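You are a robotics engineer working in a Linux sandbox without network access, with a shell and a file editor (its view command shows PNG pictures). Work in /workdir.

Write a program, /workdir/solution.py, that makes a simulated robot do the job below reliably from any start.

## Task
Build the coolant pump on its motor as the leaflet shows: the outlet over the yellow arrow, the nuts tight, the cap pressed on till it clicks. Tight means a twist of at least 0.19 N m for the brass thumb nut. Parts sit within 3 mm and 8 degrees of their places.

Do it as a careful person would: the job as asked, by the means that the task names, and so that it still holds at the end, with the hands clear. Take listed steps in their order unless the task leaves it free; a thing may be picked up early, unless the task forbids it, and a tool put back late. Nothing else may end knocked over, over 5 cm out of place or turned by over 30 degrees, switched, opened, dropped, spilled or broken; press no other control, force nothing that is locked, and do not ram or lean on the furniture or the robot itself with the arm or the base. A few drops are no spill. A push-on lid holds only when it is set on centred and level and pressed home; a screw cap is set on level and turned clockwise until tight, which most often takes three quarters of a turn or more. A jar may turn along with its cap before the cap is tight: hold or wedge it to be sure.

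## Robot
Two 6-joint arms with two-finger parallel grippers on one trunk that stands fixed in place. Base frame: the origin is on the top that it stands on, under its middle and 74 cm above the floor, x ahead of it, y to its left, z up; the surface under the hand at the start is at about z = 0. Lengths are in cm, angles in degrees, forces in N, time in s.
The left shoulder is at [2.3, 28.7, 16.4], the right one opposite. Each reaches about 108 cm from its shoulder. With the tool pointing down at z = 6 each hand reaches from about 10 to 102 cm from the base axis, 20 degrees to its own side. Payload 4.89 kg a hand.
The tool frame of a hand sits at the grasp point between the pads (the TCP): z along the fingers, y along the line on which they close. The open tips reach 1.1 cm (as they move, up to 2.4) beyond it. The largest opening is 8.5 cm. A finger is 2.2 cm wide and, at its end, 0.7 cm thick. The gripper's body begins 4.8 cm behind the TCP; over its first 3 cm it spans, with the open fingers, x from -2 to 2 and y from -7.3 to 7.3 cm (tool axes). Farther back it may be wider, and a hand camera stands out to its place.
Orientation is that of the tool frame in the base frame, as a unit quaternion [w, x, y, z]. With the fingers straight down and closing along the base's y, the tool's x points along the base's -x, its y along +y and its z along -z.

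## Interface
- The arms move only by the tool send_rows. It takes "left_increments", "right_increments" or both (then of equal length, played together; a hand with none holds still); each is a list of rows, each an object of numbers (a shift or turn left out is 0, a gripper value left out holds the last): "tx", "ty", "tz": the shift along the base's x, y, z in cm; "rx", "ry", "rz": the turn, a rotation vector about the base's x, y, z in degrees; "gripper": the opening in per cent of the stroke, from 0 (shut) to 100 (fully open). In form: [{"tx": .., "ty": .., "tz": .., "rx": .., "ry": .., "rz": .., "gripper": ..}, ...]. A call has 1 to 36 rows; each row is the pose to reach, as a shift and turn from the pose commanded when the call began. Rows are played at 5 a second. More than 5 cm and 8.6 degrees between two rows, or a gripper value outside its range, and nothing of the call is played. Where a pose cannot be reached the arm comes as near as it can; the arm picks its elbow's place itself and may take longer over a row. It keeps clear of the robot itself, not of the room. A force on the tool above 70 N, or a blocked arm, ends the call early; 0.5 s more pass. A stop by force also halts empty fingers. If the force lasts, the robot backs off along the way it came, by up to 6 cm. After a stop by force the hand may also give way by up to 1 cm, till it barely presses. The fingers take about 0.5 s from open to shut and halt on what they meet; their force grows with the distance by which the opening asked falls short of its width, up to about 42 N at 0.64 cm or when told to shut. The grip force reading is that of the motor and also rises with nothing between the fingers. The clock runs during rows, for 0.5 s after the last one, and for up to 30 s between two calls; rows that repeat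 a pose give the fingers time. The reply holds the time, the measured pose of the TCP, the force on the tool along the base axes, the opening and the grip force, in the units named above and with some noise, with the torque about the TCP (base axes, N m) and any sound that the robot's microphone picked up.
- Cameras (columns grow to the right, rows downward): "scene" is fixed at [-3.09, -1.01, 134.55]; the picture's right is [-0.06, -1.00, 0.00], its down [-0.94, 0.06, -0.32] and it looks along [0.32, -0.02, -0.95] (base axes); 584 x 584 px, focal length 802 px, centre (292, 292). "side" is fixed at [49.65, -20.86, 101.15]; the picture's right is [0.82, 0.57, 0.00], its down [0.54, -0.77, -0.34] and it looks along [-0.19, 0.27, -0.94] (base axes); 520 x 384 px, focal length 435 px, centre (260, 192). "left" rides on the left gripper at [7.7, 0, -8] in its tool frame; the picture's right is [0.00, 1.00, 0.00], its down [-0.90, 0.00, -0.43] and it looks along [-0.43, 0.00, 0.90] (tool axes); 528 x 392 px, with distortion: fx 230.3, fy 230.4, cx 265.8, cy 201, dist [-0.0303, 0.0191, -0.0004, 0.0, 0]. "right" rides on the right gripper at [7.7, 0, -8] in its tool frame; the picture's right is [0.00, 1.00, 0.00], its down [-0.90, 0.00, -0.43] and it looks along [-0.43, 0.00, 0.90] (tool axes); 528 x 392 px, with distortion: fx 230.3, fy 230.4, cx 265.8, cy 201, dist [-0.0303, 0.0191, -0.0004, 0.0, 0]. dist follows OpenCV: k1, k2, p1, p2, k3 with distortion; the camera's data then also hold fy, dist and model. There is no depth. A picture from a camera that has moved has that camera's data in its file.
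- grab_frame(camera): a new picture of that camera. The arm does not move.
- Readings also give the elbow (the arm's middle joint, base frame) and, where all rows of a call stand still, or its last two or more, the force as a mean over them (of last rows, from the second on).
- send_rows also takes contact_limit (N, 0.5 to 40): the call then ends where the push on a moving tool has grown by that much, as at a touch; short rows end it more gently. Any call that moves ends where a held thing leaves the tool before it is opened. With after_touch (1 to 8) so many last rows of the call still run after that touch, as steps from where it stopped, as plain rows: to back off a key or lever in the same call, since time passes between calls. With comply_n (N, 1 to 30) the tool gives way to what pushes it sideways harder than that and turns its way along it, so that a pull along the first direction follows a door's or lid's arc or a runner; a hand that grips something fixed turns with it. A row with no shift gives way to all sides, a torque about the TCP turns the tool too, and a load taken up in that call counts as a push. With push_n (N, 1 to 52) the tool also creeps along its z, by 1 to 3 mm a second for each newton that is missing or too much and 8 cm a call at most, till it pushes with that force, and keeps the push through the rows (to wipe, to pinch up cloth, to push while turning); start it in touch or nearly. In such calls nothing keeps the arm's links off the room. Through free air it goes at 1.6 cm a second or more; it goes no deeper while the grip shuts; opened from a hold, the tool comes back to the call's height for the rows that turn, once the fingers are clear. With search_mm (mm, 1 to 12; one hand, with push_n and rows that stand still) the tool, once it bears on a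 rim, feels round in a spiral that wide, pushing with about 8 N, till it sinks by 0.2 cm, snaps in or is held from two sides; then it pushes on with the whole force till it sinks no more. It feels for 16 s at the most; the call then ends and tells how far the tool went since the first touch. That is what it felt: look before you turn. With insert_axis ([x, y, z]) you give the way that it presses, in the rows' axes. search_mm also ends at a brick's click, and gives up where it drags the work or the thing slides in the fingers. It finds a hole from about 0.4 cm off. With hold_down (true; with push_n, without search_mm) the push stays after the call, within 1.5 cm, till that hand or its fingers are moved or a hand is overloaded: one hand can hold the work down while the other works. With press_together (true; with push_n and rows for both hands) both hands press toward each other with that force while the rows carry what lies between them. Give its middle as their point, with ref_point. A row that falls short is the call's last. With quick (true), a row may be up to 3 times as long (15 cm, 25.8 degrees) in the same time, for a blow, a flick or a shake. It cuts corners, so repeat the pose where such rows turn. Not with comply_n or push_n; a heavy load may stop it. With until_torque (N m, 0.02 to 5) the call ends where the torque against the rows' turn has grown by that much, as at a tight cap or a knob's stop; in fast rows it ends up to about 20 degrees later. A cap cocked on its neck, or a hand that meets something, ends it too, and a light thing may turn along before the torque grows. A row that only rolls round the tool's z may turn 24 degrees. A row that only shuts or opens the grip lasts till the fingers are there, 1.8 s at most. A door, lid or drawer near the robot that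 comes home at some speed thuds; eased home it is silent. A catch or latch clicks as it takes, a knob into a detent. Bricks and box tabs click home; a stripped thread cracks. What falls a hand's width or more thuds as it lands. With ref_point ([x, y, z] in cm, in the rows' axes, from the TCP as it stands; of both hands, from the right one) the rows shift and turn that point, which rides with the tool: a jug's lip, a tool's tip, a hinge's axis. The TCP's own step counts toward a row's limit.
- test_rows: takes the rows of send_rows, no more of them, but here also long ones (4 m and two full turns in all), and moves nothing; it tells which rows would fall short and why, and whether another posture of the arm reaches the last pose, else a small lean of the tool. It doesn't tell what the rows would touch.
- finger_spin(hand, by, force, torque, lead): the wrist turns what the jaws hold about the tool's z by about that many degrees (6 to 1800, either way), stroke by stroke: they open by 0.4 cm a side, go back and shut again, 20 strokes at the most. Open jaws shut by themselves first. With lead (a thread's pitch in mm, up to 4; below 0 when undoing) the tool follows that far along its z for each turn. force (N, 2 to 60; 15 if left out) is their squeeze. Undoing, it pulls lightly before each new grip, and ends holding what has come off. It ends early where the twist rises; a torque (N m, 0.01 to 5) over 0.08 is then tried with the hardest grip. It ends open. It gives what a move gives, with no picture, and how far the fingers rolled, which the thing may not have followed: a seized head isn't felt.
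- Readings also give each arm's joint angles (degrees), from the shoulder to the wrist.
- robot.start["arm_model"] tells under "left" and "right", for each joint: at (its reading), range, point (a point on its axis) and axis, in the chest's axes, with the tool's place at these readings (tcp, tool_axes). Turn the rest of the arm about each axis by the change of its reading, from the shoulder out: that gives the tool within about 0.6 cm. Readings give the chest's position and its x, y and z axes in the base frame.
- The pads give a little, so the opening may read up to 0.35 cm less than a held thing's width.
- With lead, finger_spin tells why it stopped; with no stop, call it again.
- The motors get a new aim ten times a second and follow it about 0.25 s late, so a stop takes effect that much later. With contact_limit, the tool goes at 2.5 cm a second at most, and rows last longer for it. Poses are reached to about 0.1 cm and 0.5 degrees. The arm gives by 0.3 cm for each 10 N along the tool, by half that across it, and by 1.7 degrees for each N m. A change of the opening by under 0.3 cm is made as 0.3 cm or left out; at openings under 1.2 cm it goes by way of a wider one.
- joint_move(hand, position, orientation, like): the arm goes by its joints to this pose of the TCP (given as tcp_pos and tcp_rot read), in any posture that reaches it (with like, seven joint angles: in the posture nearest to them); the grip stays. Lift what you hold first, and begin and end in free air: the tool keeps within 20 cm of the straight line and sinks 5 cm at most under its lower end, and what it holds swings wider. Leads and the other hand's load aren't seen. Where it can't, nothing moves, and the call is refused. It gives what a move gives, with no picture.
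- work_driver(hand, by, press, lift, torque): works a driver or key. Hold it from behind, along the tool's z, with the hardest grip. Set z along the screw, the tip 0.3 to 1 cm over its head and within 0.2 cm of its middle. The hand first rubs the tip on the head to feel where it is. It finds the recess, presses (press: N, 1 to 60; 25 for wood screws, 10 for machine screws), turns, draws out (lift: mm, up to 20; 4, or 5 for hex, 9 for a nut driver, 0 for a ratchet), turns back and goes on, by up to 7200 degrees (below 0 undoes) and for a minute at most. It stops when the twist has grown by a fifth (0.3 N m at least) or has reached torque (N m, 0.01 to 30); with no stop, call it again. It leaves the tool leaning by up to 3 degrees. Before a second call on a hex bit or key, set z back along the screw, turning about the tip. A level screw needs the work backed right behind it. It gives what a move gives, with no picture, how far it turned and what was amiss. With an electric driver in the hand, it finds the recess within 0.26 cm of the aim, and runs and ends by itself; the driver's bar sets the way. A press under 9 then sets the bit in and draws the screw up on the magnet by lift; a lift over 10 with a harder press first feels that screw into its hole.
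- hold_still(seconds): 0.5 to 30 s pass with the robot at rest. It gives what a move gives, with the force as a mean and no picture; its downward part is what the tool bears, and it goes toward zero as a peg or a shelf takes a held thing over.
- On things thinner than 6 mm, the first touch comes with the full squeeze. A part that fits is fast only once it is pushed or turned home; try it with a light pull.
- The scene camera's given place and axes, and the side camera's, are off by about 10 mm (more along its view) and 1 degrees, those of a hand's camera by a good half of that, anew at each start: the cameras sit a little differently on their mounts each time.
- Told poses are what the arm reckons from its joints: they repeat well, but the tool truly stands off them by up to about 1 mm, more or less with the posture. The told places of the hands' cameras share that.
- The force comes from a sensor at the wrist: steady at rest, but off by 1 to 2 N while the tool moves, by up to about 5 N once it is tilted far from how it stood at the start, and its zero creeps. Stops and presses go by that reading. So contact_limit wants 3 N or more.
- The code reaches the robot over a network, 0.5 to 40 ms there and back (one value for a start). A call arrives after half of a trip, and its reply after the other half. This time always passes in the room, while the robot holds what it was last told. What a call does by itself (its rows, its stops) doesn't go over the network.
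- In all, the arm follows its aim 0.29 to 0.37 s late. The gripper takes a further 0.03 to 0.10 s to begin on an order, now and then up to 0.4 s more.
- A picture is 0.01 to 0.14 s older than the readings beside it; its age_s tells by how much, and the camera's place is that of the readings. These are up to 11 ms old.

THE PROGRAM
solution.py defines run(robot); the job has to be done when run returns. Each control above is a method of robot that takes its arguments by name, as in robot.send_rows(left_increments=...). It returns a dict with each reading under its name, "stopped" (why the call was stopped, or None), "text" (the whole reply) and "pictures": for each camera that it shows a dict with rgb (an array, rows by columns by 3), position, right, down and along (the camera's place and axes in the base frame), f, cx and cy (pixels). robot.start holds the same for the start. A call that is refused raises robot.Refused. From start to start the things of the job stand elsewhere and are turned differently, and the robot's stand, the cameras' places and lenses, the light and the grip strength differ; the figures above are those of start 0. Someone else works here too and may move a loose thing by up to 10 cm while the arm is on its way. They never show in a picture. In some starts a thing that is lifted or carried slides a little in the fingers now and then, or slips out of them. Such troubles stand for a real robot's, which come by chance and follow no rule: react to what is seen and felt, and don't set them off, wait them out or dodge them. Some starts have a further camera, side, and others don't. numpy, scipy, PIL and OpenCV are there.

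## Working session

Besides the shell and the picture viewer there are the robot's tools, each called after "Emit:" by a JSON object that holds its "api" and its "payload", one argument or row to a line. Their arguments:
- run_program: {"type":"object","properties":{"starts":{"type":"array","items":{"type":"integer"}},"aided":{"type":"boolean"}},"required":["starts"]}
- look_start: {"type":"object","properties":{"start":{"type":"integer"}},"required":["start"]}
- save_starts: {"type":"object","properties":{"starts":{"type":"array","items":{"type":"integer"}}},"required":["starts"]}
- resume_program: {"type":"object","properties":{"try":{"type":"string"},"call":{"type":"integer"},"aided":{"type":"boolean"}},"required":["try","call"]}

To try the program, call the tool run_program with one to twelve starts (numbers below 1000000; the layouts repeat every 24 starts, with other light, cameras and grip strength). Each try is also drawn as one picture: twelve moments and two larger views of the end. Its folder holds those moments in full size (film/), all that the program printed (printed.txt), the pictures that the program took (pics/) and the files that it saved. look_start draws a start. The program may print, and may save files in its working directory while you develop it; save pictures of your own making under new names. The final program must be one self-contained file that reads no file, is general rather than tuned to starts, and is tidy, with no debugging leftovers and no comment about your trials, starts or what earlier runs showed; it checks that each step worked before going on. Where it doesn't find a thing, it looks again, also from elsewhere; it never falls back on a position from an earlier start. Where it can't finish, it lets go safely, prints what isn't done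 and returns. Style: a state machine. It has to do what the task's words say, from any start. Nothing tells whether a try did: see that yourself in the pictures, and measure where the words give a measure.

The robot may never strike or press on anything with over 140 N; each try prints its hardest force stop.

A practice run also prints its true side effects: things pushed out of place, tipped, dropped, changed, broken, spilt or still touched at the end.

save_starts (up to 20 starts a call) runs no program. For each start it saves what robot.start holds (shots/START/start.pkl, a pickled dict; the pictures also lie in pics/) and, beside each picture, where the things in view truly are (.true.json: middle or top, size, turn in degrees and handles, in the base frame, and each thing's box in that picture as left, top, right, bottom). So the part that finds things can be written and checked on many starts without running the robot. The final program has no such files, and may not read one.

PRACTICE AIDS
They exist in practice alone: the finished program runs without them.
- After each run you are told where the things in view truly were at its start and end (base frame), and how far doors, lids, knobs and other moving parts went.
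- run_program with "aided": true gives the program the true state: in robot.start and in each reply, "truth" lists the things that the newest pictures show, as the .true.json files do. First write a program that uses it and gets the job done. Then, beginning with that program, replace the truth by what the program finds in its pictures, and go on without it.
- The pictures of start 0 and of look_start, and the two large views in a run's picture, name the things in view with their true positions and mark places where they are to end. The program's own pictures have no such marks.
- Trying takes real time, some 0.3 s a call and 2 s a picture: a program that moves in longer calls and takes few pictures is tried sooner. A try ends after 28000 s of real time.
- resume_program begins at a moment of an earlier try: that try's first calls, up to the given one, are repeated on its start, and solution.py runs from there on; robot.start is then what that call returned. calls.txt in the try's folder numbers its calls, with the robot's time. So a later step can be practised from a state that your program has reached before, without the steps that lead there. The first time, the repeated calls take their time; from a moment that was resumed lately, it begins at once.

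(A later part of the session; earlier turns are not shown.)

```bash
cd /workdir; ls; wc -l src/*; cat solution.py; cat dev/build.sh; cat src/a_geometry.py src/b_motion.py
```

```text
dev
pics
runs
shots
solution.py
src
start0
tmp
  203 src/a_geometry.py
  285 src/b_motion.py
  215 src/c_pictures.py
  199 src/d_shapes.py
  204 src/e_finding.py
  231 src/f_table.py
  669 src/g_job.py
 2006 total
import sys; sys.path.insert(0,'/workdir/dev')
import devrun,exp2
def run(robot): devrun.run(robot,body=exp2.body)
#!/bin/sh
cat /workdir/src/[a-z]_*.py > /workdir/dev/pump.py
"""Builds the coolant pump on its motor, in the order of the leaflet.

The hand cameras survey the table and are calibrated on those pictures. Every part is
measured again just before it is gripped, in the fingers, and where it has been put. One hand
holds the motor while the other tightens the nuts. Lengths are in cm, angles in degrees.
"""
import itertools
from contextlib import suppress
from dataclasses import dataclass, field, replace
from functools import cached_property, reduce

import cv2
import numpy as np
from scipy import ndimage
from scipy.optimize import least_squares
from scipy.sparse.csgraph import dijkstra
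from scipy.spatial import ConvexHull
from scipy.spatial.transform import Rotation


class Setback(Exception):
    """A step did not work; the state machine decides how to go on."""


# ---------------------------------------------------------------- geometry

UP = np.array([0., 0., 1.])
norm = np.linalg.norm


def turn(axis, angle):
    return Rotation.from_euler(axis, angle, degrees=True).as_matrix()


def spin(vector):
    return Rotation.from_rotvec(vector, degrees=True).as_matrix()


def between(start, end):
    """Rotation vector that takes one orientation to another."""
    return Rotation.from_matrix(end @ start.T).as_rotvec(degrees=True)


def polar(radius, angle, z=0.):
    return np.array([radius * np.cos(np.radians(angle)), radius * np.sin(np.radians(angle)), z])


def heading(vector):
    return np.degrees(np.arctan2(vector[1], vector[0]))


def at_height(point, z):
    return np.array([point[0], point[1], z])


def pointing(yaw, pitch=0.):
    """Tool orientation: fingers down, pitched toward yaw, closing across that direction."""
    return turn('z', yaw) @ turn('y', -pitch) @ np.diag([-1., 1., -1.])


def slant(rot):
    """Angle between a frame's z and the vertical, from 0 to 180."""
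    return np.degrees(np.arccos(np.clip(rot[2, 2], -1, 1)))


def corners(xs, ys, zs):
    return np.array(list(itertools.product(xs, ys, zs)), float)


def drum(centre, radius, low, high):
    return np.array([at_height(centre, z) + polar(radius * 1.02, a)
                     for a in range(0, 360, 24) for z in (low, high)])


class Solid:
    """Convex hull of some points, held as the planes that bound it."""
    BEVELS = np.array([d for d in itertools.product((-1., 0., 1.), repeat=3) if any(d)])

    def __init__(self, points):
        self.points = np.asarray(points, float)
        normals = np.vstack([ConvexHull(self.points).equations[:, :3], self.BEVELS])
        normals = np.unique((normals / norm(normals, axis=1, keepdims=True)).round(4), axis=0)
        self.normals, self.offsets = normals.T, (self.points @ normals.T).max(0)
        self.low, self.high = self.points.min(0), self.points.max(0)

    def distance(self, points):
        """A lower bound of the distance of each point."""
        result = np.maximum(self.low - points, points - self.high).max(-1)
        near = result < 12
        result[near] = (points[near] @ self.normals - self.offsets).max(-1)
        return result

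    def hides(self, points, eye):
        """Which points are inside it or behind it, seen from the eye."""
        start, end = points @ self.normals - self.offsets, eye @ self.normals - self.offsets
        share = start / np.where(start == end, 1e-9, start - end)
        enter = np.where(start > 0, np.where(end > 0, 2., share), 0.).max(-1)
        leave = np.where((end > 0) & (start <= 0), share, 1.).min(-1)
        return enter < leave


# ---------------------------------------------------------------- the robot's shape

STROKE, TIP_BALL = 8.5, 0.7
POST = [Solid(drum((0, 0), 5.3, 0, 5.2)),
        Solid(corners((-6, 7.9), (-2.6, 2.6), (7.3, 10.2))),
        Solid(drum((-9, 0), 3.6, 7.3, 11.5)),
        Solid(np.vstack([corners((-3, 2.6), (-2, 2), (5,)), corners((-24, -17), (-2, 2), (110,))]))]


def finger_reach(width):
    """How far the finger tips stand beyond the TCP at an opening."""
    return np.sqrt(5.7 ** 2 - (width / 2 - 0.6) ** 2) - 3.27


def hand_balls(width):
    """Gripper and camera as balls (x, y, z, radius) in the tool frame."""
    tip, half = finger_reach(width), width / 2
    balls = [(0, 0, -6.8, 2.6), (0, 0, -11, 4.1), (0, 0, -15, 4.1), (0, 0, -19.5, 4.3),
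             (8.3, 0, -9.5, 2.1), (-4, 0, -10.5, 2.6)]
    for side in (-1, 1):
        balls += [(x, side * (half + 0.4), tip - back, TIP_BALL) for x in (-0.55, 0.55)
                  for back in (0.65, 2)]
        balls += [(0, side * (half + 1.1), tip - 3.9, 1.5), (0, side * (half + 2.6), tip - 5.6, 1.7),
                  (0, side * (4.9 + 0.1 * width), -7.5, 1.7)]
    return np.array(balls, float)


class Arm:
    """Kinematics of one arm in its elbow-up posture; side is +1 for left, -1 for right."""
    LOW = np.array([-160, -85, 12, -55, 15, -168])
    HIGH = np.array([160, 105, 158, 260, 165, 168])

    def __init__(self, side, base):
        self.side, self.base = side, base

    def chain(self, joints):
        """Link points, TCP and tool axes for rows of joint angles."""
        j1, j2, j3, j4, j5, j6 = np.radians(np.atleast_2d(joints)).T[..., None]
        out = np.hstack([np.cos(j1), -self.side * np.sin(j1), 0 * j1])
        across = self.side * np.cross(out, UP)

        def slope(angle):
            return np.sin(angle) * out + np.cos(angle) * UP

        bend = j2 + j3 - j4 + np.pi / 2
        shoulder = self.base + 13.8 * across
        elbow = shoulder + 42.5 * slope(j2)
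        wrist1 = elbow - 13.1 * across + 39.2 * slope(j2 + j3)
        wrist2 = wrist1 + 12.7 * across
        wrist3 = wrist2 + 10 * slope(bend)
        z = np.cos(j5) * across + np.sin(j5) * slope(bend + np.pi / 2)
        x = -np.cos(j6) * slope(bend) + self.side * np.sin(j6) * np.cross(z, slope(bend))
        links = [(self.base + 0 * out, shoulder + 1.5 * across, 6.2, 3), (shoulder, elbow, 5.6, 9),
                 (elbow + 1.5 * across, elbow - 11 * across, 6., 3),
                 (elbow - 13.1 * across, wrist1, 4.5, 9), (wrist1 - 2 * across, wrist2, 4.5, 4),
                 (wrist2 - 2 * slope(bend), wrist3, 4.4, 3), (wrist3 - 2 * z, wrist3, 4.4, 1)]
        return links, wrist3 + 24.2 * z, np.stack([x, np.cross(z, x), z], -1)

    def pose(self, joints):
        _, pos, rot = self.chain(joints)
        return pos[0], rot[0]

    def solve(self, pos, rot):
        """Joint angles for a pose of the TCP, or None."""
        z = rot[:, 2]
        wrist = pos - 24.2 * z - self.base
        if norm(wrist[:2]) < 16.5:
            return None
        yaw = np.arctan2(wrist[1], wrist[0]) + self.side * np.arcsin(13.4 / norm(wrist[:2]))
        out = np.array([np.cos(yaw), np.sin(yaw), 0])
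        bend = np.arctan2(-z[2], z @ out)
        link = np.sin(bend) * out + np.cos(bend) * UP
        reach, rise = (wrist - 10 * link) @ out, (wrist - 10 * link)[2]
        cosine = (reach ** 2 + rise ** 2 - 42.5 ** 2 - 39.2 ** 2) / (2 * 42.5 * 39.2)
        if abs(cosine) > 1:
            return None
        j3 = np.arccos(cosine)
        j2 = np.arctan2(reach, rise) - np.arctan2(39.2 * np.sin(j3), 42.5 + 39.2 * cosine)
        j5 = np.arccos(np.clip(self.side * np.cross(out, UP) @ z, -1, 1))
        j6 = np.arctan2(self.side * np.cross(link, rot[:, 0]) @ z, -link @ rot[:, 0])
        joints = np.degrees([-self.side * yaw, j2, j3, j2 + j3 - bend + np.pi / 2, j5, j6])
        return joints if np.all((joints >= self.LOW) & (joints <= self.HIGH)) else None

    def balls(self, joints, tool):
        """Centres and radii of the balls that cover the arm, from the shoulder to the tool."""
        links, pos, rot = self.chain(joints)
        centres = [a[:, None] + (b - a)[:, None] * np.linspace(0, 1, n)[:, None]
                   for a, b, _, n in links]
        centres.append(pos[:, None] + tool[:, :3] @ rot.transpose(0, 2, 1))
        radii = [np.full(n, radius) for _, _, radius, n in links] + [tool[:, 3]]
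        return np.concatenate(centres, 1), np.concatenate(radii)


UPPER_ARM, FOREARM, WRIST = slice(0, 12), slice(15, 22), slice(24, None)
HAND = slice(32, None)


def gaps(centres, radii, others, other_radii):
    """Least gap between two sets of balls, for each posture."""
    squares = ((centres ** 2).sum(-1)[..., None] + (others ** 2).sum(-1)[:, None]
               - 2 * centres @ others.transpose(0, 2, 1))
    return (np.sqrt(np.maximum(squares, 0)) - radii[:, None] - other_radii).min((1, 2))


# ---------------------------------------------------------------- motion

class Hand:
    """One arm with its gripper and camera; keeps track of the pose that was commanded."""
    PARKED = np.array([90., -12., 35., 23., 90., 0.])
    KEYS = ('tx', 'ty', 'tz', 'rx', 'ry', 'rz')
    GIVE = 0.03             # how far the arm yields along the tool for each newton

    def __init__(self, cell, name, side):
        self.cell, self.name, self.side = cell, name, side
        start = cell.reply
        base = np.add(start['chest position'], start['arm_model'][name]['point'][0])
        self.arm = Arm(side, base)
        self.column = np.array([[at_height(base, 3), at_height(base, 10)]]), np.array([7.6, 6.4])
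        self.aim = self.pose
        self.shut = False
        self.load = np.zeros((0, 4))
        self.mount = Mount(start['pictures'][name], *self.pose)

    def reading(self, key):
        return np.array(self.cell.reply[f'{self.name}_{key}'], float)

    @property
    def pose(self):
        return self.reading('tcp_pos'), Rotation.from_quat(
            np.roll(self.reading('tcp_rot'), -1)).as_matrix()

    @property
    def joints(self):
        return np.delete(self.reading('joint angles'), 2)

    @property
    def width(self):
        return float(self.reading('gripper_width'))

    @property
    def other(self):
        return next(hand for hand in self.cell.hands if hand is not self)

    def balls(self, joints=None, width=None):
        tool = np.vstack([hand_balls(self.width if width is None else width), self.load])
        return self.arm.balls(self.joints if joints is None else joints, tool)

    def rows(self, poses):
        """Poses as rows, with turns that run on past half a circle."""
        rows, last = [], np.zeros(3)
        for pos, rot in poses:
            twist = between(self.aim[1], rot)
            other_way = twist * (1 - 360 / max(norm(twist), 1e-9))
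            last = min(twist, other_way, key=lambda vector: norm(vector - last))
            rows.append(dict(zip(self.KEYS, np.r_[pos - self.aim[0], last].tolist())))
        return rows

    def send(self, rows, width=None, **options):
        """Plays rows. Returns whether a touch or twist that was asked for ended them."""
        if width is not None:
            rows[0]['gripper'] = float(np.clip(100 * width / STROKE, 0, 100))
        pos, rot = self.aim
        shift, twist = np.reshape([rows[-1].get(key, 0.) for key in self.KEYS], (2, 3))
        reply = self.cell.call('send_rows', **{self.name + '_increments': rows}, **options)
        stopped = reply['stopped'] or ''
        self.shut = self.shut if width is None else width == 0
        self.aim = pos + shift, spin(twist) @ rot
        if 'torque' in stopped:
            self.cell.call('hold_still', seconds=0.5)
        if "row's line" in stopped:
            self.aim = pos + shift * ((self.pose[0] - pos) @ shift) / (shift @ shift), self.aim[1]
        elif stopped:
            self.aim = self.pose
        if stopped and 'asked' not in stopped:
            raise Setback(stopped)
        if norm(self.aim[0] - self.pose[0]) > 0.7 or norm(between(self.aim[1], self.pose[1])) > 3:
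            self.aim = self.pose
            raise Setback(f'the {self.name} arm fell short')
        return bool(stopped)

    def play(self, poses, width=None):
        """Passes through poses that lie a row apart, in as few calls as may be."""
        while poses:
            turns = [norm(between(self.aim[1], rot)) for _, rot in poses[:36]]
            count = next((i for i, angle in enumerate(turns) if angle > 160), len(turns))
            self.send(self.rows(poses[:count]), width)
            poses, width = poses[count:], None

    def line(self, pos, rot=None, step=4., width=None, **options):
        """Moves the TCP along a straight line."""
        start, axes = self.aim
        twist = between(axes, axes if rot is None else rot)
        count = int(min(36, max(norm(pos - start) / step, norm(twist) / 8) + 1))
        poses = [(start + (pos - start) * t, spin(twist * t) @ axes)
                 for t in np.arange(1, count + 1) / count]
        return self.send(self.rows(poses), width, **options)

    def rise(self, distance, step=3.):
        self.line(self.aim[0] + distance * UP, step=step)

    def settle(self, pos):
        """Goes to a point in free air and takes out what the arm misses it by."""
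        self.line(pos, step=2.)
        for _ in range(2):
            miss = pos - self.pose[0]
            if norm(miss[:2]) < 0.035:
                break
            self.line(self.aim[0] + miss)

    def lower(self, z, limit=6.):
        """Descends gently to a height. Returns whether it touched something."""
        return self.line(at_height(self.aim[0], z), step=0.3, contact_limit=limit)

    def push(self, force):
        """Presses along the tool's z."""
        self.cell.call('send_rows', **{self.name + '_increments': [{}] * 5}, push_n=force)
        pos, rot = self.pose
        self.aim = pos - self.GIVE * (self.reading('ft_force') @ rot[:, 2]) * rot[:, 2], rot

    def set_width(self, width):
        self.send([{}], width)

    def roll_rows(self, angle, lead=0.):
        """Rows that roll the tool clockwise about its z and follow a thread's lead."""
        axis = self.aim[1][:, 2]
        return [dict(zip(self.KEYS, np.r_[axis * lead * part / 360, axis * part].tolist()))
                for part in np.linspace(0, angle, int(abs(angle) // 23.5) + 2)[1:]]

    def swing_rows(self, angle, depth, step=8.):
        """Rows that turn the tool clockwise about the vertical through a point on its z."""
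        pos, rot = self.aim
        turns = [turn('z', -part) for part in np.linspace(0, angle, int(abs(angle) // step) + 2)[1:]]
        return self.rows([(pos + depth * (rot - part @ rot)[:, 2], part @ rot) for part in turns])

    def roll_to(self, joint):
        """Rolls the tool until the last joint has this angle."""
        self.send(self.roll_rows(self.side * (self.joints[5] - joint)))

    def sweep(self, path):
        """Poses, a row apart, along a path of joint angles."""
        poses = []
        for start, end in zip(path, path[1:]):
            for count in itertools.count(int(np.abs(end - start).max() // 10 + 1)):
                _, pos, rot = self.arm.chain(np.linspace(start, end, count + 1))
                turns = Rotation.from_matrix(rot[1:] @ rot[:-1].transpose(0, 2, 1)).magnitude()
                if norm(np.diff(pos, axis=0), axis=1).max() < 4.5 and turns.max() < np.radians(8):
                    break
            poses += zip(pos[1:], rot[1:])
        return poses

    def accepts(self, poses):
        """Whether the robot itself finds these poses in reach, one after the other."""
        picks = np.unique(np.linspace(0, len(poses) - 1, 30).round().astype(int))
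        try:
            reply = self.cell.robot.test_rows(
                **{self.name + '_increments': self.rows([poses[i] for i in picks])})
        except self.cell.robot.Refused:
            return True
        return 'fall short' not in reply['text']

    def travel(self, pos, rot, width=None):
        """Goes to a pose by a way that keeps clear of everything that is known."""
        goal = self.arm.solve(pos, rot)
        if goal is None:
            raise Setback(f'the {self.name} hand cannot reach {pos.round()}')
        widest = max(self.width, width or 0)
        rolled = np.r_[self.joints[:5], np.clip(goal[5] - goal[0] + self.joints[0], -165, 165)]
        if abs(rolled[5] - self.joints[5]) > 50 and self.cell.clearance(
                self, np.linspace(self.joints, rolled, 24)).min() > 2.5:
            self.roll_to(rolled[5])
        for path in itertools.islice(self.cell.routes(self, goal, widest), 5):
            poses = [self.pose] + self.sweep(path)[:-1] + [(pos, rot)]
            if self.accepts(poses):
                return self.play(poses, width)
        raise Setback(f'no clear way for the {self.name} hand to {pos.round()}')

    def parked(self):
        """The upright posture, with the shoulder turned away from the table."""
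        joints = self.PARKED.copy()
        joints[5] = np.clip(self.joints[5] + joints[0] - self.joints[0], -150, 150)
        return joints

    def park(self):
        if np.abs(self.joints - self.PARKED)[:5].max() > 5:
            self.travel(*self.arm.pose(self.parked()))

    def reaches(self, pose, margin):
        joints = self.arm.solve(*pose)
        return joints is not None and self.cell.clearance(self, joints)[0] > margin

    def look(self):
        picture = self.cell.robot.grab_frame(camera=self.name)['pictures'][self.name]
        arms = [hand.balls() for hand in (self, self.other)]
        centres = np.vstack([arms[0][0][0, :HAND.start], arms[1][0][0],
                             self.column[0][0], self.other.column[0][0]])
        radii = np.r_[arms[0][1][:HAND.start], arms[1][1], self.column[1], self.other.column[1]]
        return View(picture, self.mount, self.pose[0], self.width, (centres, radii))


class Cell:
    """The robot among the things on its table."""

    def __init__(self, robot):
        self.robot, self.reply = robot, robot.start
        self.hands = [Hand(self, 'left', 1), Hand(self, 'right', -1)]
        self.solids = {}
        self.clicked = False
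        self.random = np.random.default_rng(0)

    def call(self, control, **arguments):
        try:
            self.reply = getattr(self.robot, control)(**arguments)
        except self.robot.Refused as refusal:
            raise Setback(str(refusal)) from None
        self.clicked |= any(sound in str(self.reply.get('heard')) for sound in ('snap', 'click'))
        return self.reply

    def clearance(self, hand, joints, width=None, ignore=(), other=None):
        """Least gap to anything for each posture; other is the other arm's posture.

        ignore names solids that do not count; 'finger tips' lets those come down on the table.
        """
        centres, radii = hand.balls(joints, width)
        wrist, tool = (centres[:, WRIST], radii[WRIST]), (centres[:, HAND], radii[HAND])
        least = [gaps(*wrist, centres[:, UPPER_ARM], radii[UPPER_ARM]) - 0.8,
                 gaps(*tool, centres[:, FOREARM], radii[FOREARM]),
                 gaps(*wrist, *hand.column) - 0.8,
                 gaps(centres, radii, *hand.other.column) - 1,
                 gaps(centres, radii, *hand.other.balls(other)) - 1]
        counted = radii > TIP_BALL if 'finger tips' in ignore else radii > 0
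        least.append((centres[..., 2] - radii)[:, counted].min(1))
        solids = POST + [solid for key, group in self.solids.items() if key not in ignore
                         for solid in group]
        least += [(solid.distance(centres) - radii).min(1) for solid in solids]
        return np.min(least, 0)

    def routes(self, hand, goal, width):
        """Yields clear paths of joint angles, the roomiest kind first."""
        start = hand.joints
        ends = np.array([start, goal])
        nodes = np.vstack([ends, self.waypoints(hand, start, goal)])
        room = self.clearance(hand, nodes, width)
        weights = np.array([1.2, 1.2, 0.8, 0.3, 0.6, 0.6])

        def needed(joints, margin):
            apart = norm((joints[:, None] - ends)[..., :5], axis=-1)
            return np.minimum(margin, (room[:2] - 0.25 + 0.06 * apart).min(1))

        for margin in (3., 1.5, 0.5, -0.3):
            cost = norm((nodes[:, None] - nodes) * weights, axis=-1) + 5
            tight = room < needed(nodes, margin)
            cost[tight], cost[:, tight] = np.inf, np.inf
            clear = set()
            for _ in range(150):
                _, before = dijkstra(cost, indices=0, return_predecessors=True)
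                if before[1] < 0:
                    break
                order = [1]
                while order[0]:
                    order.insert(0, before[order[0]])
                for a, b in zip(order, order[1:]):
                    if (a, b) not in clear:
                        count = int(np.abs(nodes[a] - nodes[b]).max() / 1.5) + 2
                        joints = np.linspace(nodes[a], nodes[b], count)
                        if (self.clearance(hand, joints, width) < needed(joints, margin)).any():
                            break
                        clear.add((a, b))
                else:
                    yield nodes[order]
                cost[a, b] = np.inf

    def waypoints(self, hand, start, goal):
        """Postures above and behind both ends of a move, and some scattered between them."""
        nodes = []
        for joints, twin in ((start, goal), (goal, start)):
            pos, rot = hand.arm.pose(joints)
            for shift in (5 * UP, 12 * UP, 22 * UP, -8 * rot[:, 2], 10 * UP - 12 * rot[:, 2]):
                raised = hand.arm.solve(pos + shift, rot)
                if raised is not None:
                    nodes += [raised, np.r_[raised[:5], twin[5]]]
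        for _ in range(70):
            joints = start + (goal - start) * self.random.uniform(0, 1, 1)
            stray = self.random.normal([0, -8, -15], [22, 18, 22])
            joints += np.r_[stray, stray[1] + stray[2], 0, self.random.normal(0, 25)]
            if np.all((joints > Arm.LOW) & (joints < Arm.HIGH)):
                nodes.append(joints)
        return np.array(nodes).reshape(-1, 6)
```

```bash
cd /workdir; cat src/c_pictures.py src/d_shapes.py
```

```text
# ---------------------------------------------------------------- pictures

COLOURS = {'light': ((-0.07, 0.07), (-0.09, 0.09), (-0.5, 1)),
           'dark': ((-0.12, 0.12), (-0.15, 0.15), (-9, -0.4)),
           'yellow': ((-0.08, 0.25), (0.33, 9), (-0.9, 1)),
           'brass': ((-0.02, 0.19), (0.08, 0.75), (-1.3, 1)),
           'orange': ((0.24, 9), (0.15, 9), (-2, 1)),
           'red': ((0.2, 9), (-0.3, 0.36), (-2.5, 0.2)),
           'green': ((-9, -0.17), (0.03, 9), (-2.5, 0.2)),
           'blue': ((-0.35, -0.04), (-0.45, -0.07), (-1.5, -0.1))}


def picture_axes(picture):
    axes = np.array([picture['right'], picture['down'], picture['along']], float).T
    return Rotation.from_matrix(axes).as_matrix()


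class Mount:
    """Where a camera sits on its hand: as told, plus an error that is found from pictures."""

    def __init__(self, picture, tcp, rot):
        self.place = (np.array(picture['position']) - tcp) @ rot
        self.axes = rot.T @ picture_axes(picture)
        self.error = np.zeros(6)
        self.tint = np.zeros(3)


def finger_solids(width):
    """What the fingers hide, in the tool frame."""
    tip, half = finger_reach(width), width / 2
    solids = []
    for side in (-1, 1):
        pad = corners((-1.2, 1.2), (half - 0.05, half + 1.1), (tip - 4, tip + 0.08))
        joint = corners((-1.5, 1.5), (half - 0.2, half + 2.4), (tip - 4.2,))
        link = corners((-2, 2), (half - 0.7, half + 4.4), (tip - 4.6, tip - 6.5))
        root = corners((-2, 2), (0.5, 7.4), (-8,))
        solids += [Solid(points * [1, side, 1])
                   for points in (pad, np.vstack([pad[2::4] - 0.3 * UP, joint]),
                                  np.vstack([link, root]))]
    return solids


class View:
    """A picture of a hand camera, with the pose of the hand that took it."""

    def __init__(self, picture, mount, tcp, width, arms):
        self.rgb = np.ascontiguousarray(picture['rgb'])
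        self.smooth = cv2.GaussianBlur(self.rgb.astype(np.float32), (0, 0), 0.55)
        self.logs = np.log(self.smooth + 4)
        self.mount, self.tcp, self.width, self.arms = mount, tcp, width, arms
        self.rot = picture_axes(picture) @ mount.axes.T
        self.focal = np.array([picture['f'], picture.get('fy', picture['f'])])
        self.centre = np.array([picture['cx'], picture['cy']]) - 0.5
        self.dist = np.array(picture.get('dist', np.zeros(5)), float)
        self.size = np.array(self.rgb.shape[1::-1])
        self.fingers = finger_solids(width)

    @property
    def eye(self):
        return self.tcp + self.rot @ (self.mount.place + self.mount.error[:3])

    @property
    def axes(self):
        return self.rot @ self.mount.axes @ spin(self.mount.error[3:])

    def project(self, points):
        local = (points - self.eye) @ self.axes
        flat = np.clip(local[..., :2] / np.maximum(local[..., 2:], 1e-3), -3, 3)
        k1, k2, p1, p2, k3 = self.dist
        r2 = (flat ** 2).sum(-1, keepdims=True)
        gain = 1 + r2 * (k1 + r2 * (k2 + r2 * k3)) + 2 * (flat @ [p2, p1])[..., None]
        return (flat * gain + r2 * [p2, p1]) * self.focal + self.centre

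    def bearings(self, pixels):
        """Unit rays of pixels in the camera's own frame."""
        flat = ((np.asarray(pixels, float) - self.centre) / self.focal).reshape(-1, 1, 2)
        flat = cv2.undistortPoints(flat, np.eye(3), self.dist).reshape(-1, 2)
        rays = np.c_[flat, np.ones(len(flat))]
        return rays / norm(rays, axis=1, keepdims=True)

    def on_plane(self, pixels, z):
        rays = self.bearings(pixels) @ self.axes.T
        return self.eye + rays * (z - self.eye[2]) / np.minimum(rays[:, 2:], -0.05)

    def inside(self, pixels):
        return np.all((pixels > 3) & (pixels < self.size - 4), -1)

    def sees(self, points, screens):
        """Which points are in the picture and hidden neither by the robot nor by a screen."""
        eye = self.eye
        seen = self.inside(self.project(points))
        for screen in [*screens, *POST]:
            seen &= ~screen.hides(points, eye)
        for finger in self.fingers:
            seen &= ~finger.hides((points - self.tcp) @ self.rot, (eye - self.tcp) @ self.rot)
        rays, (centres, radii) = (points - eye)[:, None], self.arms
        share = np.clip((rays * (centres - eye)).sum(-1) / (rays ** 2).sum(-1), 0, 1)
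        return seen & (norm(eye + share[..., None] * rays - centres, axis=-1) > radii).all(1)

    def table_logs(self):
        """Colour of the table: of the brighter half of what the robot leaves free."""
        logs = self.logs[~self.robot_mask][::7]
        low, high = np.percentile(logs[:, 1], [55, 92])
        return np.median(logs[(logs[:, 1] >= low) & (logs[:, 1] <= high)], 0)

    @cached_property
    def tones(self):
        """Per pixel: redness, yellowness and brightness, as logarithms against the table's."""
        logs = self.logs - np.float32(self.mount.tint + self.table_logs()[1])
        return logs @ np.float32([[1, 0, 0], [-1, 1, 1], [0, -1, 0]])

    def share(self, colour):
        """Per pixel, from 0 to 1: how well it fits one of the COLOURS."""
        low, high = np.float32(COLOURS[colour]).T
        depth = np.minimum(self.tones - low, high - self.tones) / np.float32([0.07, 0.09, 0.2])
        return np.clip(depth + 0.5, 0, 1).prod(-1)

    @cached_property
    def robot_mask(self):
        """The pixels that show the fingers, the arms or the post."""
        mask = np.zeros(self.rgb.shape[:2], np.uint8)
        outlines = [self.tcp + solid.points @ self.rot.T for solid in self.fingers]
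        shell = Solid.BEVELS / norm(Solid.BEVELS, axis=1, keepdims=True)
        outlines += [centre + 1.1 * radius * shell for centre, radius in zip(*self.arms)]
        for points in outlines + [solid.points for solid in POST]:
            self.paint(mask, points)
        return cv2.dilate(mask, np.ones((5, 5), np.uint8)) > 0

    def paint(self, mask, points):
        """Marks the pixels that the convex hull of some points covers."""
        depth = (points - self.eye) @ self.axes[:, 2] - 2
        front, back = depth > 0, depth <= 0
        if front.any():
            share = (depth[front, None] / (depth[front, None] - depth[back]))[..., None]
            cuts = points[front, None] + share * (points[back] - points[front, None])
            local = (np.vstack([points[front], cuts.reshape(-1, 3)]) - self.eye) @ self.axes
            pixels = local[:, :2] / local[:, 2:] * self.focal + self.centre
            cv2.fillConvexPoly(mask, cv2.convexHull(pixels.round().astype(np.int32)), 1)


def match_features(views):
    """Pairs of rays (view, ray, view, ray) to the same bit of texture."""
    sift = cv2.SIFT_create(900, contrastThreshold=0.012, enable_precise_upscale=True)
    found = []
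    for view in views:
        grey = cv2.cvtColor(view.rgb, cv2.COLOR_RGB2GRAY)
        keys, traits = sift.detectAndCompute(grey, (~view.robot_mask).astype(np.uint8))
        found.append((view.bearings([key.pt for key in keys]), traits) if len(keys) > 5 else None)
    pairs = []
    for a, b in itertools.combinations([i for i, item in enumerate(found) if item], 2):
        for best, second in cv2.BFMatcher().knnMatch(found[a][1], found[b][1], 2):
            if best.distance < 0.8 * second.distance:
                pairs.append((a, *found[a][0][best.queryIdx], b, *found[b][0][best.trainIdx]))
    return np.reshape(pairs, (-1, 2, 4))


def triangulate(views, pairs):
    """Where pairs of rays meet, by how many pixels they miss, and pixels per cm of height."""
    index = pairs[..., 0].astype(int)
    eyes = np.array([view.eye for view in views])[index]
    rays = np.einsum('nkij,nkj->nki', np.array([view.axes for view in views])[index], pairs[..., 1:])
    normal = np.cross(rays[:, 0], rays[:, 1])
    sine = norm(normal, axis=1) + 1e-9
    base = eyes[:, 1] - eyes[:, 0]
    ranges = (np.cross(base[:, None], rays[:, ::-1]) * normal[:, None]).sum(-1) / sine[:, None] ** 2
    scale = views[0].focal[0] / np.clip(norm(ranges, axis=1), 20, 150) * (ranges.min(1) > 10)
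    miss = (base * normal).sum(1) / sine * scale + 99 * (scale == 0)
    return (eyes + ranges[..., None] * rays).mean(1), miss, sine * scale


def calibrate(views):
    """Corrects the cameras' mounts so that the views agree. Returns the points seen twice."""
    pairs = match_features(views)
    mounts = list(dict.fromkeys(view.mount for view in views))

    def residuals(errors, chosen):
        for mount, error in zip(mounts, errors.reshape(-1, 6)):
            mount.error = error
        return np.r_[triangulate(views, chosen)[1], errors * np.tile([1, 1, 8, 1, 1, 1], len(mounts))]

    for gate in (12., 4., 1.5, 1.):
        points, miss, sharpness = triangulate(views, pairs)
        good = pairs[(np.abs(miss) < gate) & (sharpness > 0.4) & (points[:, 2] > -8)]
        errors = np.concatenate([mount.error for mount in mounts])
        residuals(least_squares(residuals, errors, args=(good,), loss='soft_l1',
                                f_scale=gate / 4).x, good)
    for mount in mounts:
        table = np.array([view.table_logs() for view in views if view.mount is mount])
        mount.tint = np.median(table - table[:, 1:2], 0)
    points, miss, sharpness = triangulate(views, pairs)
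    return points[(np.abs(miss) < 0.8) & (sharpness > 0.8)]


def find_leaflet(points):
    """Solids for the leaflet, which leans back by 30 degrees, and for the wall behind it."""
    points = points[(points[:, 2] > 2) & (points[:, 2] < 27) & (norm(points, axis=1) < 120)]

    def on_sheet(yaw):
        feet = points @ polar(1, yaw, -np.tan(np.radians(30)))
        close = np.abs(feet[:, None] - feet) < 0.6
        best = close[close.sum(1).argmax()]
        return best.sum(), yaw, np.median(feet[best]), best

    count, yaw, foot, chosen = max(map(on_sheet, range(-90, 91)), key=lambda item: item[0])
    if count < 30:
        raise Setback('the leaflet was not found')
    left, right = np.percentile(points[chosen] @ polar(1, yaw + 90), [1, 99])
    ends = min(right - 40.5, left - 2.5), max(left + 40.5, right + 2.5)
    frame, back = turn('z', yaw).T, foot + 19.5
    sheet = np.vstack([corners((foot - 0.7, back), ends, (0,)),
                       corners((foot + 14.6, foot + 16.2), ends, (27,))])
    wall = corners((back + 1, back + 40), (-120, 120), (0, 150))
    return Solid(sheet @ frame), Solid(wall @ frame)


# ---------------------------------------------------------------- shapes of the things

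def tube(inner, outer, low, high, colour=None, at=(0., 0.)):
    return at_height(at, 0), inner, outer, low, high, colour


def slab(outline, low, high, colour=None, yaw=0.):
    """A convex prism; its outline runs counter-clockwise."""
    return np.array([(x, y, 0.) for x, y in outline]) @ turn('z', yaw).T, low, high, colour


def bar(start, end, half):
    return (start, -half), (end, -half), (end, half), (start, half)


class Shape:
    """Upright tubes and slabs, with the origin at the foot.

    The first tube is the main one. rests are the tilts at which it can lie after a fall.
    """

    def __init__(self, tubes, slabs=(), lone=False, rests=()):
        self.tubes, self.slabs, self.lone, self.rests = list(tubes), list(slabs), lone, (0, *rests)
        self.blocks = [Solid(np.vstack([0.98 * outline + 0.02 * outline.mean(0) + z * UP
                                        for z in (low, high - 0.02)]))
                       for outline, low, high, _ in slabs]
        self.hulls = [drum(at, outer, low, high) for at, _, outer, low, high, _ in tubes]
        self.hulls += [block.points for block in self.blocks]
        self.height = max(hull[:, 2].max() for hull in self.hulls)
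        self.radius = max(norm(hull[:, :2], axis=1).max() for hull in self.hulls)
        self.round = not slabs and not any(at.any() for at, *_ in tubes)
        rims, feet, spots = [], [], []
        for at, inner, outer, low, high, colour in tubes:
            rims += self.circle(at, outer, high) + self.circle(at, inner, high)
            feet += self.circle(at, outer, low) + self.circle(at, inner, low)
            for share, (z, normal) in itertools.product(
                    (0.3, 0.7) if outer - inner > 1 else (0.5,), ((high, UP), (low, -UP))):
                ring = self.circle(at, inner + share * (outer - inner), z)[::3]
                spots += [(point, normal, colour) for point, _ in ring]
            for z in np.linspace(low, high, int(high - low) + 3)[1:-1]:
                spots += [(point, np.cross(way, UP), colour)
                          for point, way in self.circle(at, outer, z)[::2]]
        for outline, _, high, colour in slabs:
            for a, b in zip(outline, np.roll(outline, -1, 0)):
                count = int(np.clip(3 * norm(b - a), 3, 20))
                points = a + (b - a) * (np.arange(count)[:, None] + 0.5) / count + high * UP
                rims += [(point, (b - a) / norm(b - a)) for point in points]
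                middle = outline.mean(0) + high * UP
                spots += [(0.6 * point + 0.4 * middle, UP, colour) for point in points]
        self.rims, self.edges = np.array(rims), np.array(rims + feet)
        self.spots = [np.array(column) for column in zip(*(spot for spot in spots if spot[2]))]

    @staticmethod
    def circle(at, radius, z):
        count = int(np.clip(26 * radius, 12, 60)) if radius else 0
        return [(at + polar(radius, a, z), polar(1, a + 90))
                for a in np.linspace(0, 360, count, endpoint=False)]

    def hides(self, points, eye):
        """Which points it hides from an eye; all in its own frame."""
        rays = eye - points
        hidden = np.zeros(len(points), bool)
        climb = np.where(np.abs(rays[:, 2]) < 1e-6, 1e-6, rays[:, 2])
        for at, inner, outer, low, high, _ in self.tubes:
            ends = np.sort([(z - points[:, 2]) / climb for z in (low + 0.02, high - 0.02)], 0)
            first, last = np.maximum(ends[0], 0), np.minimum(ends[1], 1)
            flat, drift = (points - at)[:, :2], rays[:, :2]
            nearest = np.clip(-(flat * drift).sum(1) / ((drift ** 2).sum(1) + 1e-9), first, last)
            least, *outmost = (norm(flat + t[:, None] * drift, axis=1)
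                               for t in (nearest, first, last))
            hidden |= (first < last) & (least < outer - 0.02) & (
                np.maximum(*outmost) > (inner + 0.02 if inner else -1))
        for block in self.blocks:
            hidden |= block.hides(points, eye)
        return hidden

    def outline(self, eye):
        """Points and tangents of the edges and flanks that an eye sees."""
        edges = [self.edges]
        for at, _, outer, low, high, _ in self.tubes:
            away = (eye - at)[:2]
            half = np.degrees(np.arccos(min(1., outer / max(norm(away), 1e-6))))
            heights = np.linspace(low, high, int(min(5 * (high - low), 14)) + 2)[1:-1]
            edges += [[(at + polar(outer, heading(away) + sign * half, z), UP)]
                      for sign in (-1, 1) for z in heights]
        edges = np.vstack(edges)
        return edges[~self.hides(edges[:, 0], eye)].transpose(1, 0, 2)

    def swatches(self, eye):
        """Points of the coloured faces that look toward an eye, and their colours."""
        points, normals, colours = self.spots
        rays = eye - points
        seen = ((rays * normals).sum(1) > 0.55 * norm(rays, axis=1)) & ~self.hides(points, eye)
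        return points[seen], colours[seen]


LUGS = (60, 180, 300)
STUDS = [polar(4.5, angle) for angle in LUGS]
MOTOR = Shape(
    [tube(1.83, 3.1, 11.6, 12.5, 'light'), tube(0, 4.2, 0, 8.8), tube(1.83, 2.9, 8.8, 11.6)]
    + [tube(0, 0.29, 12.5, 17.8, at=stud) for stud in STUDS],
    [slab(bar(2.9, 5.27, 0.77), 11.6, 12.5, 'light', angle) for angle in LUGS]
    + [slab(((4.4, -1.09), (6.04, 0), (4.4, 1.09)), 11.3, 11.48, 'yellow'),
       slab(bar(3, 4.45, 0.52), 11.3, 11.48, 'yellow')])
TERMINAL_BOX = corners((3.6, 6.15), (-2.3, 2.3), (2.4, 7.4)) @ turn('z', 150).T
REAR = Shape([tube(1.46, 2.9, 3, 3.52, 'light'), tube(2.21, 2.4, 3.52, 4.1),
              tube(1.46, 1.71, 0, 3), tube(0.5, 0.78, 0.3, 0.92), tube(0, 1.71, 0, 0.3)],
             rests=(68, 180))
SPINDLE = Shape([tube(0, 0.4, 0, 5.6, 'light')], rests=(90,))
RING = Shape([tube(0.46, 0.92, 0, 0.5, 'dark')], lone=True, rests=(90,))
IMPELLER = Shape([tube(0.44, 2.1, 2.05, 2.19, 'green'), tube(0.44, 0.8, 2.19, 3),
                  tube(0.44, 1.32, 0, 2.05)], lone=True, rests=(69, 148, 180))
SEAL = Shape([tube(2.44, 2.83, 0.14, 0.26, 'red')], lone=True)
FRONT = Shape([tube(0.7, 2.86, 0, 2.6, 'dark'), tube(0.76, 1.07, 2.6, 4.6, 'dark')]
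              + [tube(0.34, 0.766, 0, 2.6, 'dark', stud) for stud in STUDS],
              [slab(bar(3.5, 4.8, 0.81), 0.6, 1.5, 'yellow'), slab(bar(4.8, 6.3, 0.7), 0.6, 1.5)])
NUT = Shape([tube(0.3, 1.2, 0.5, 1.5, 'brass'), tube(0.3, 0.7, 0, 0.5, 'brass')], lone=True,
            rests=(45, 90, 180))
STRAINER = Shape([tube(0.6, 1.03, 1.28, 2.1, 'brass'), tube(0, 0.62, 0, 2.1)], lone=True,
                 rests=(72, 90, 180))
CAP = Shape([tube(0, 1.38, 0.04, 1.75, 'orange'), tube(1.12, 1.45, 0, 0.08)], lone=True,
            rests=(86, 180))
BOARD = Shape([tube(0.4, 0.9, 0.45, 2.1, at=(-4, 0)), tube(0.75, 1.1, 0.45, 1.2, at=(-8.3, 0))],
              [slab(bar(-11, 11, 4), 0, 0.45, 'blue')])
BOARD_TOP, RAIL_TOP = 0.6, 1.4
HOLDERS = (BOARD.hulls[:2] + [drum((0.5, y), 0.55, 0.45, 1.9) for y in (-2.1, 2.1)]
           + [corners((x - 0.25, x + 0.25), (-3.3, 3.3), (0.45, RAIL_TOP)) for x in (5.2, 8.8)])


def assembly(pieces):
    """One shape made of others, each with its foot at some point."""
    return Shape([(at + at_height(foot, 0), inner, outer, low + foot[2], high + foot[2], colour)
                  for shape, foot in pieces for at, inner, outer, low, high, colour in shape.tubes],
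                 [(outline + at_height(foot, 0), low + foot[2], high + foot[2], colour)
                  for shape, foot in pieces for outline, low, high, colour in shape.slabs])


@dataclass(eq=False)
class Thing:
    """A shape at a pose."""
    shape: Shape
    pos: np.ndarray
    rot: np.ndarray = field(default_factory=lambda: np.eye(3))

    @property
    def yaw(self):
        return heading(self.rot[:, 0])

    @property
    def tilt(self):
        return slant(self.rot)

    @property
    def middle(self):
        return self.point(self.shape.height / 2 * UP)

    @property
    def waist(self):
        """The middle of its main tube."""
        return self.point(np.mean(self.shape.tubes[0][3:5]) * UP)

    def turned(self, yaw):
        """The same thing, turned about the vertical through its waist."""
        rot = turn('z', yaw)
        return Thing(self.shape, self.waist + rot @ (self.pos - self.waist), rot @ self.rot)

    def point(self, local):
        return self.pos + local @ self.rot.T

    def local(self, point):
        return (point - self.pos) @ self.rot

    def hides(self, points, eye):
        return self.shape.hides(self.local(points), self.local(eye))

    def hull(self):
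        return self.point(np.vstack(self.shape.hulls))

    def seen_from(self, pos, rot):
        """The same thing, in the frame of a tool at this pose."""
        return Thing(self.shape, (self.pos - pos) @ rot, rot.T @ self.rot)

    def carried(self, pos, rot):
        """Where a thing that is given in the tool's frame is, with the tool at this pose."""
        return Thing(self.shape, pos + rot @ self.pos, rot @ self.rot)

    def tool_for(self, pos, rot):
        """The pose of the tool that brings a thing, given in the tool's frame, to this pose."""
        return pos - rot @ self.rot.T @ self.pos, rot @ self.rot.T


def resting(shape, tilt):
    """A shape that rests on the floor at a tilt, with its middle over the origin."""
    thing = Thing(shape, 0 * UP, turn('y', tilt))
    if tilt:
        thing.pos = -at_height(thing.middle, thing.hull()[:, 2].min())
    return thing
```

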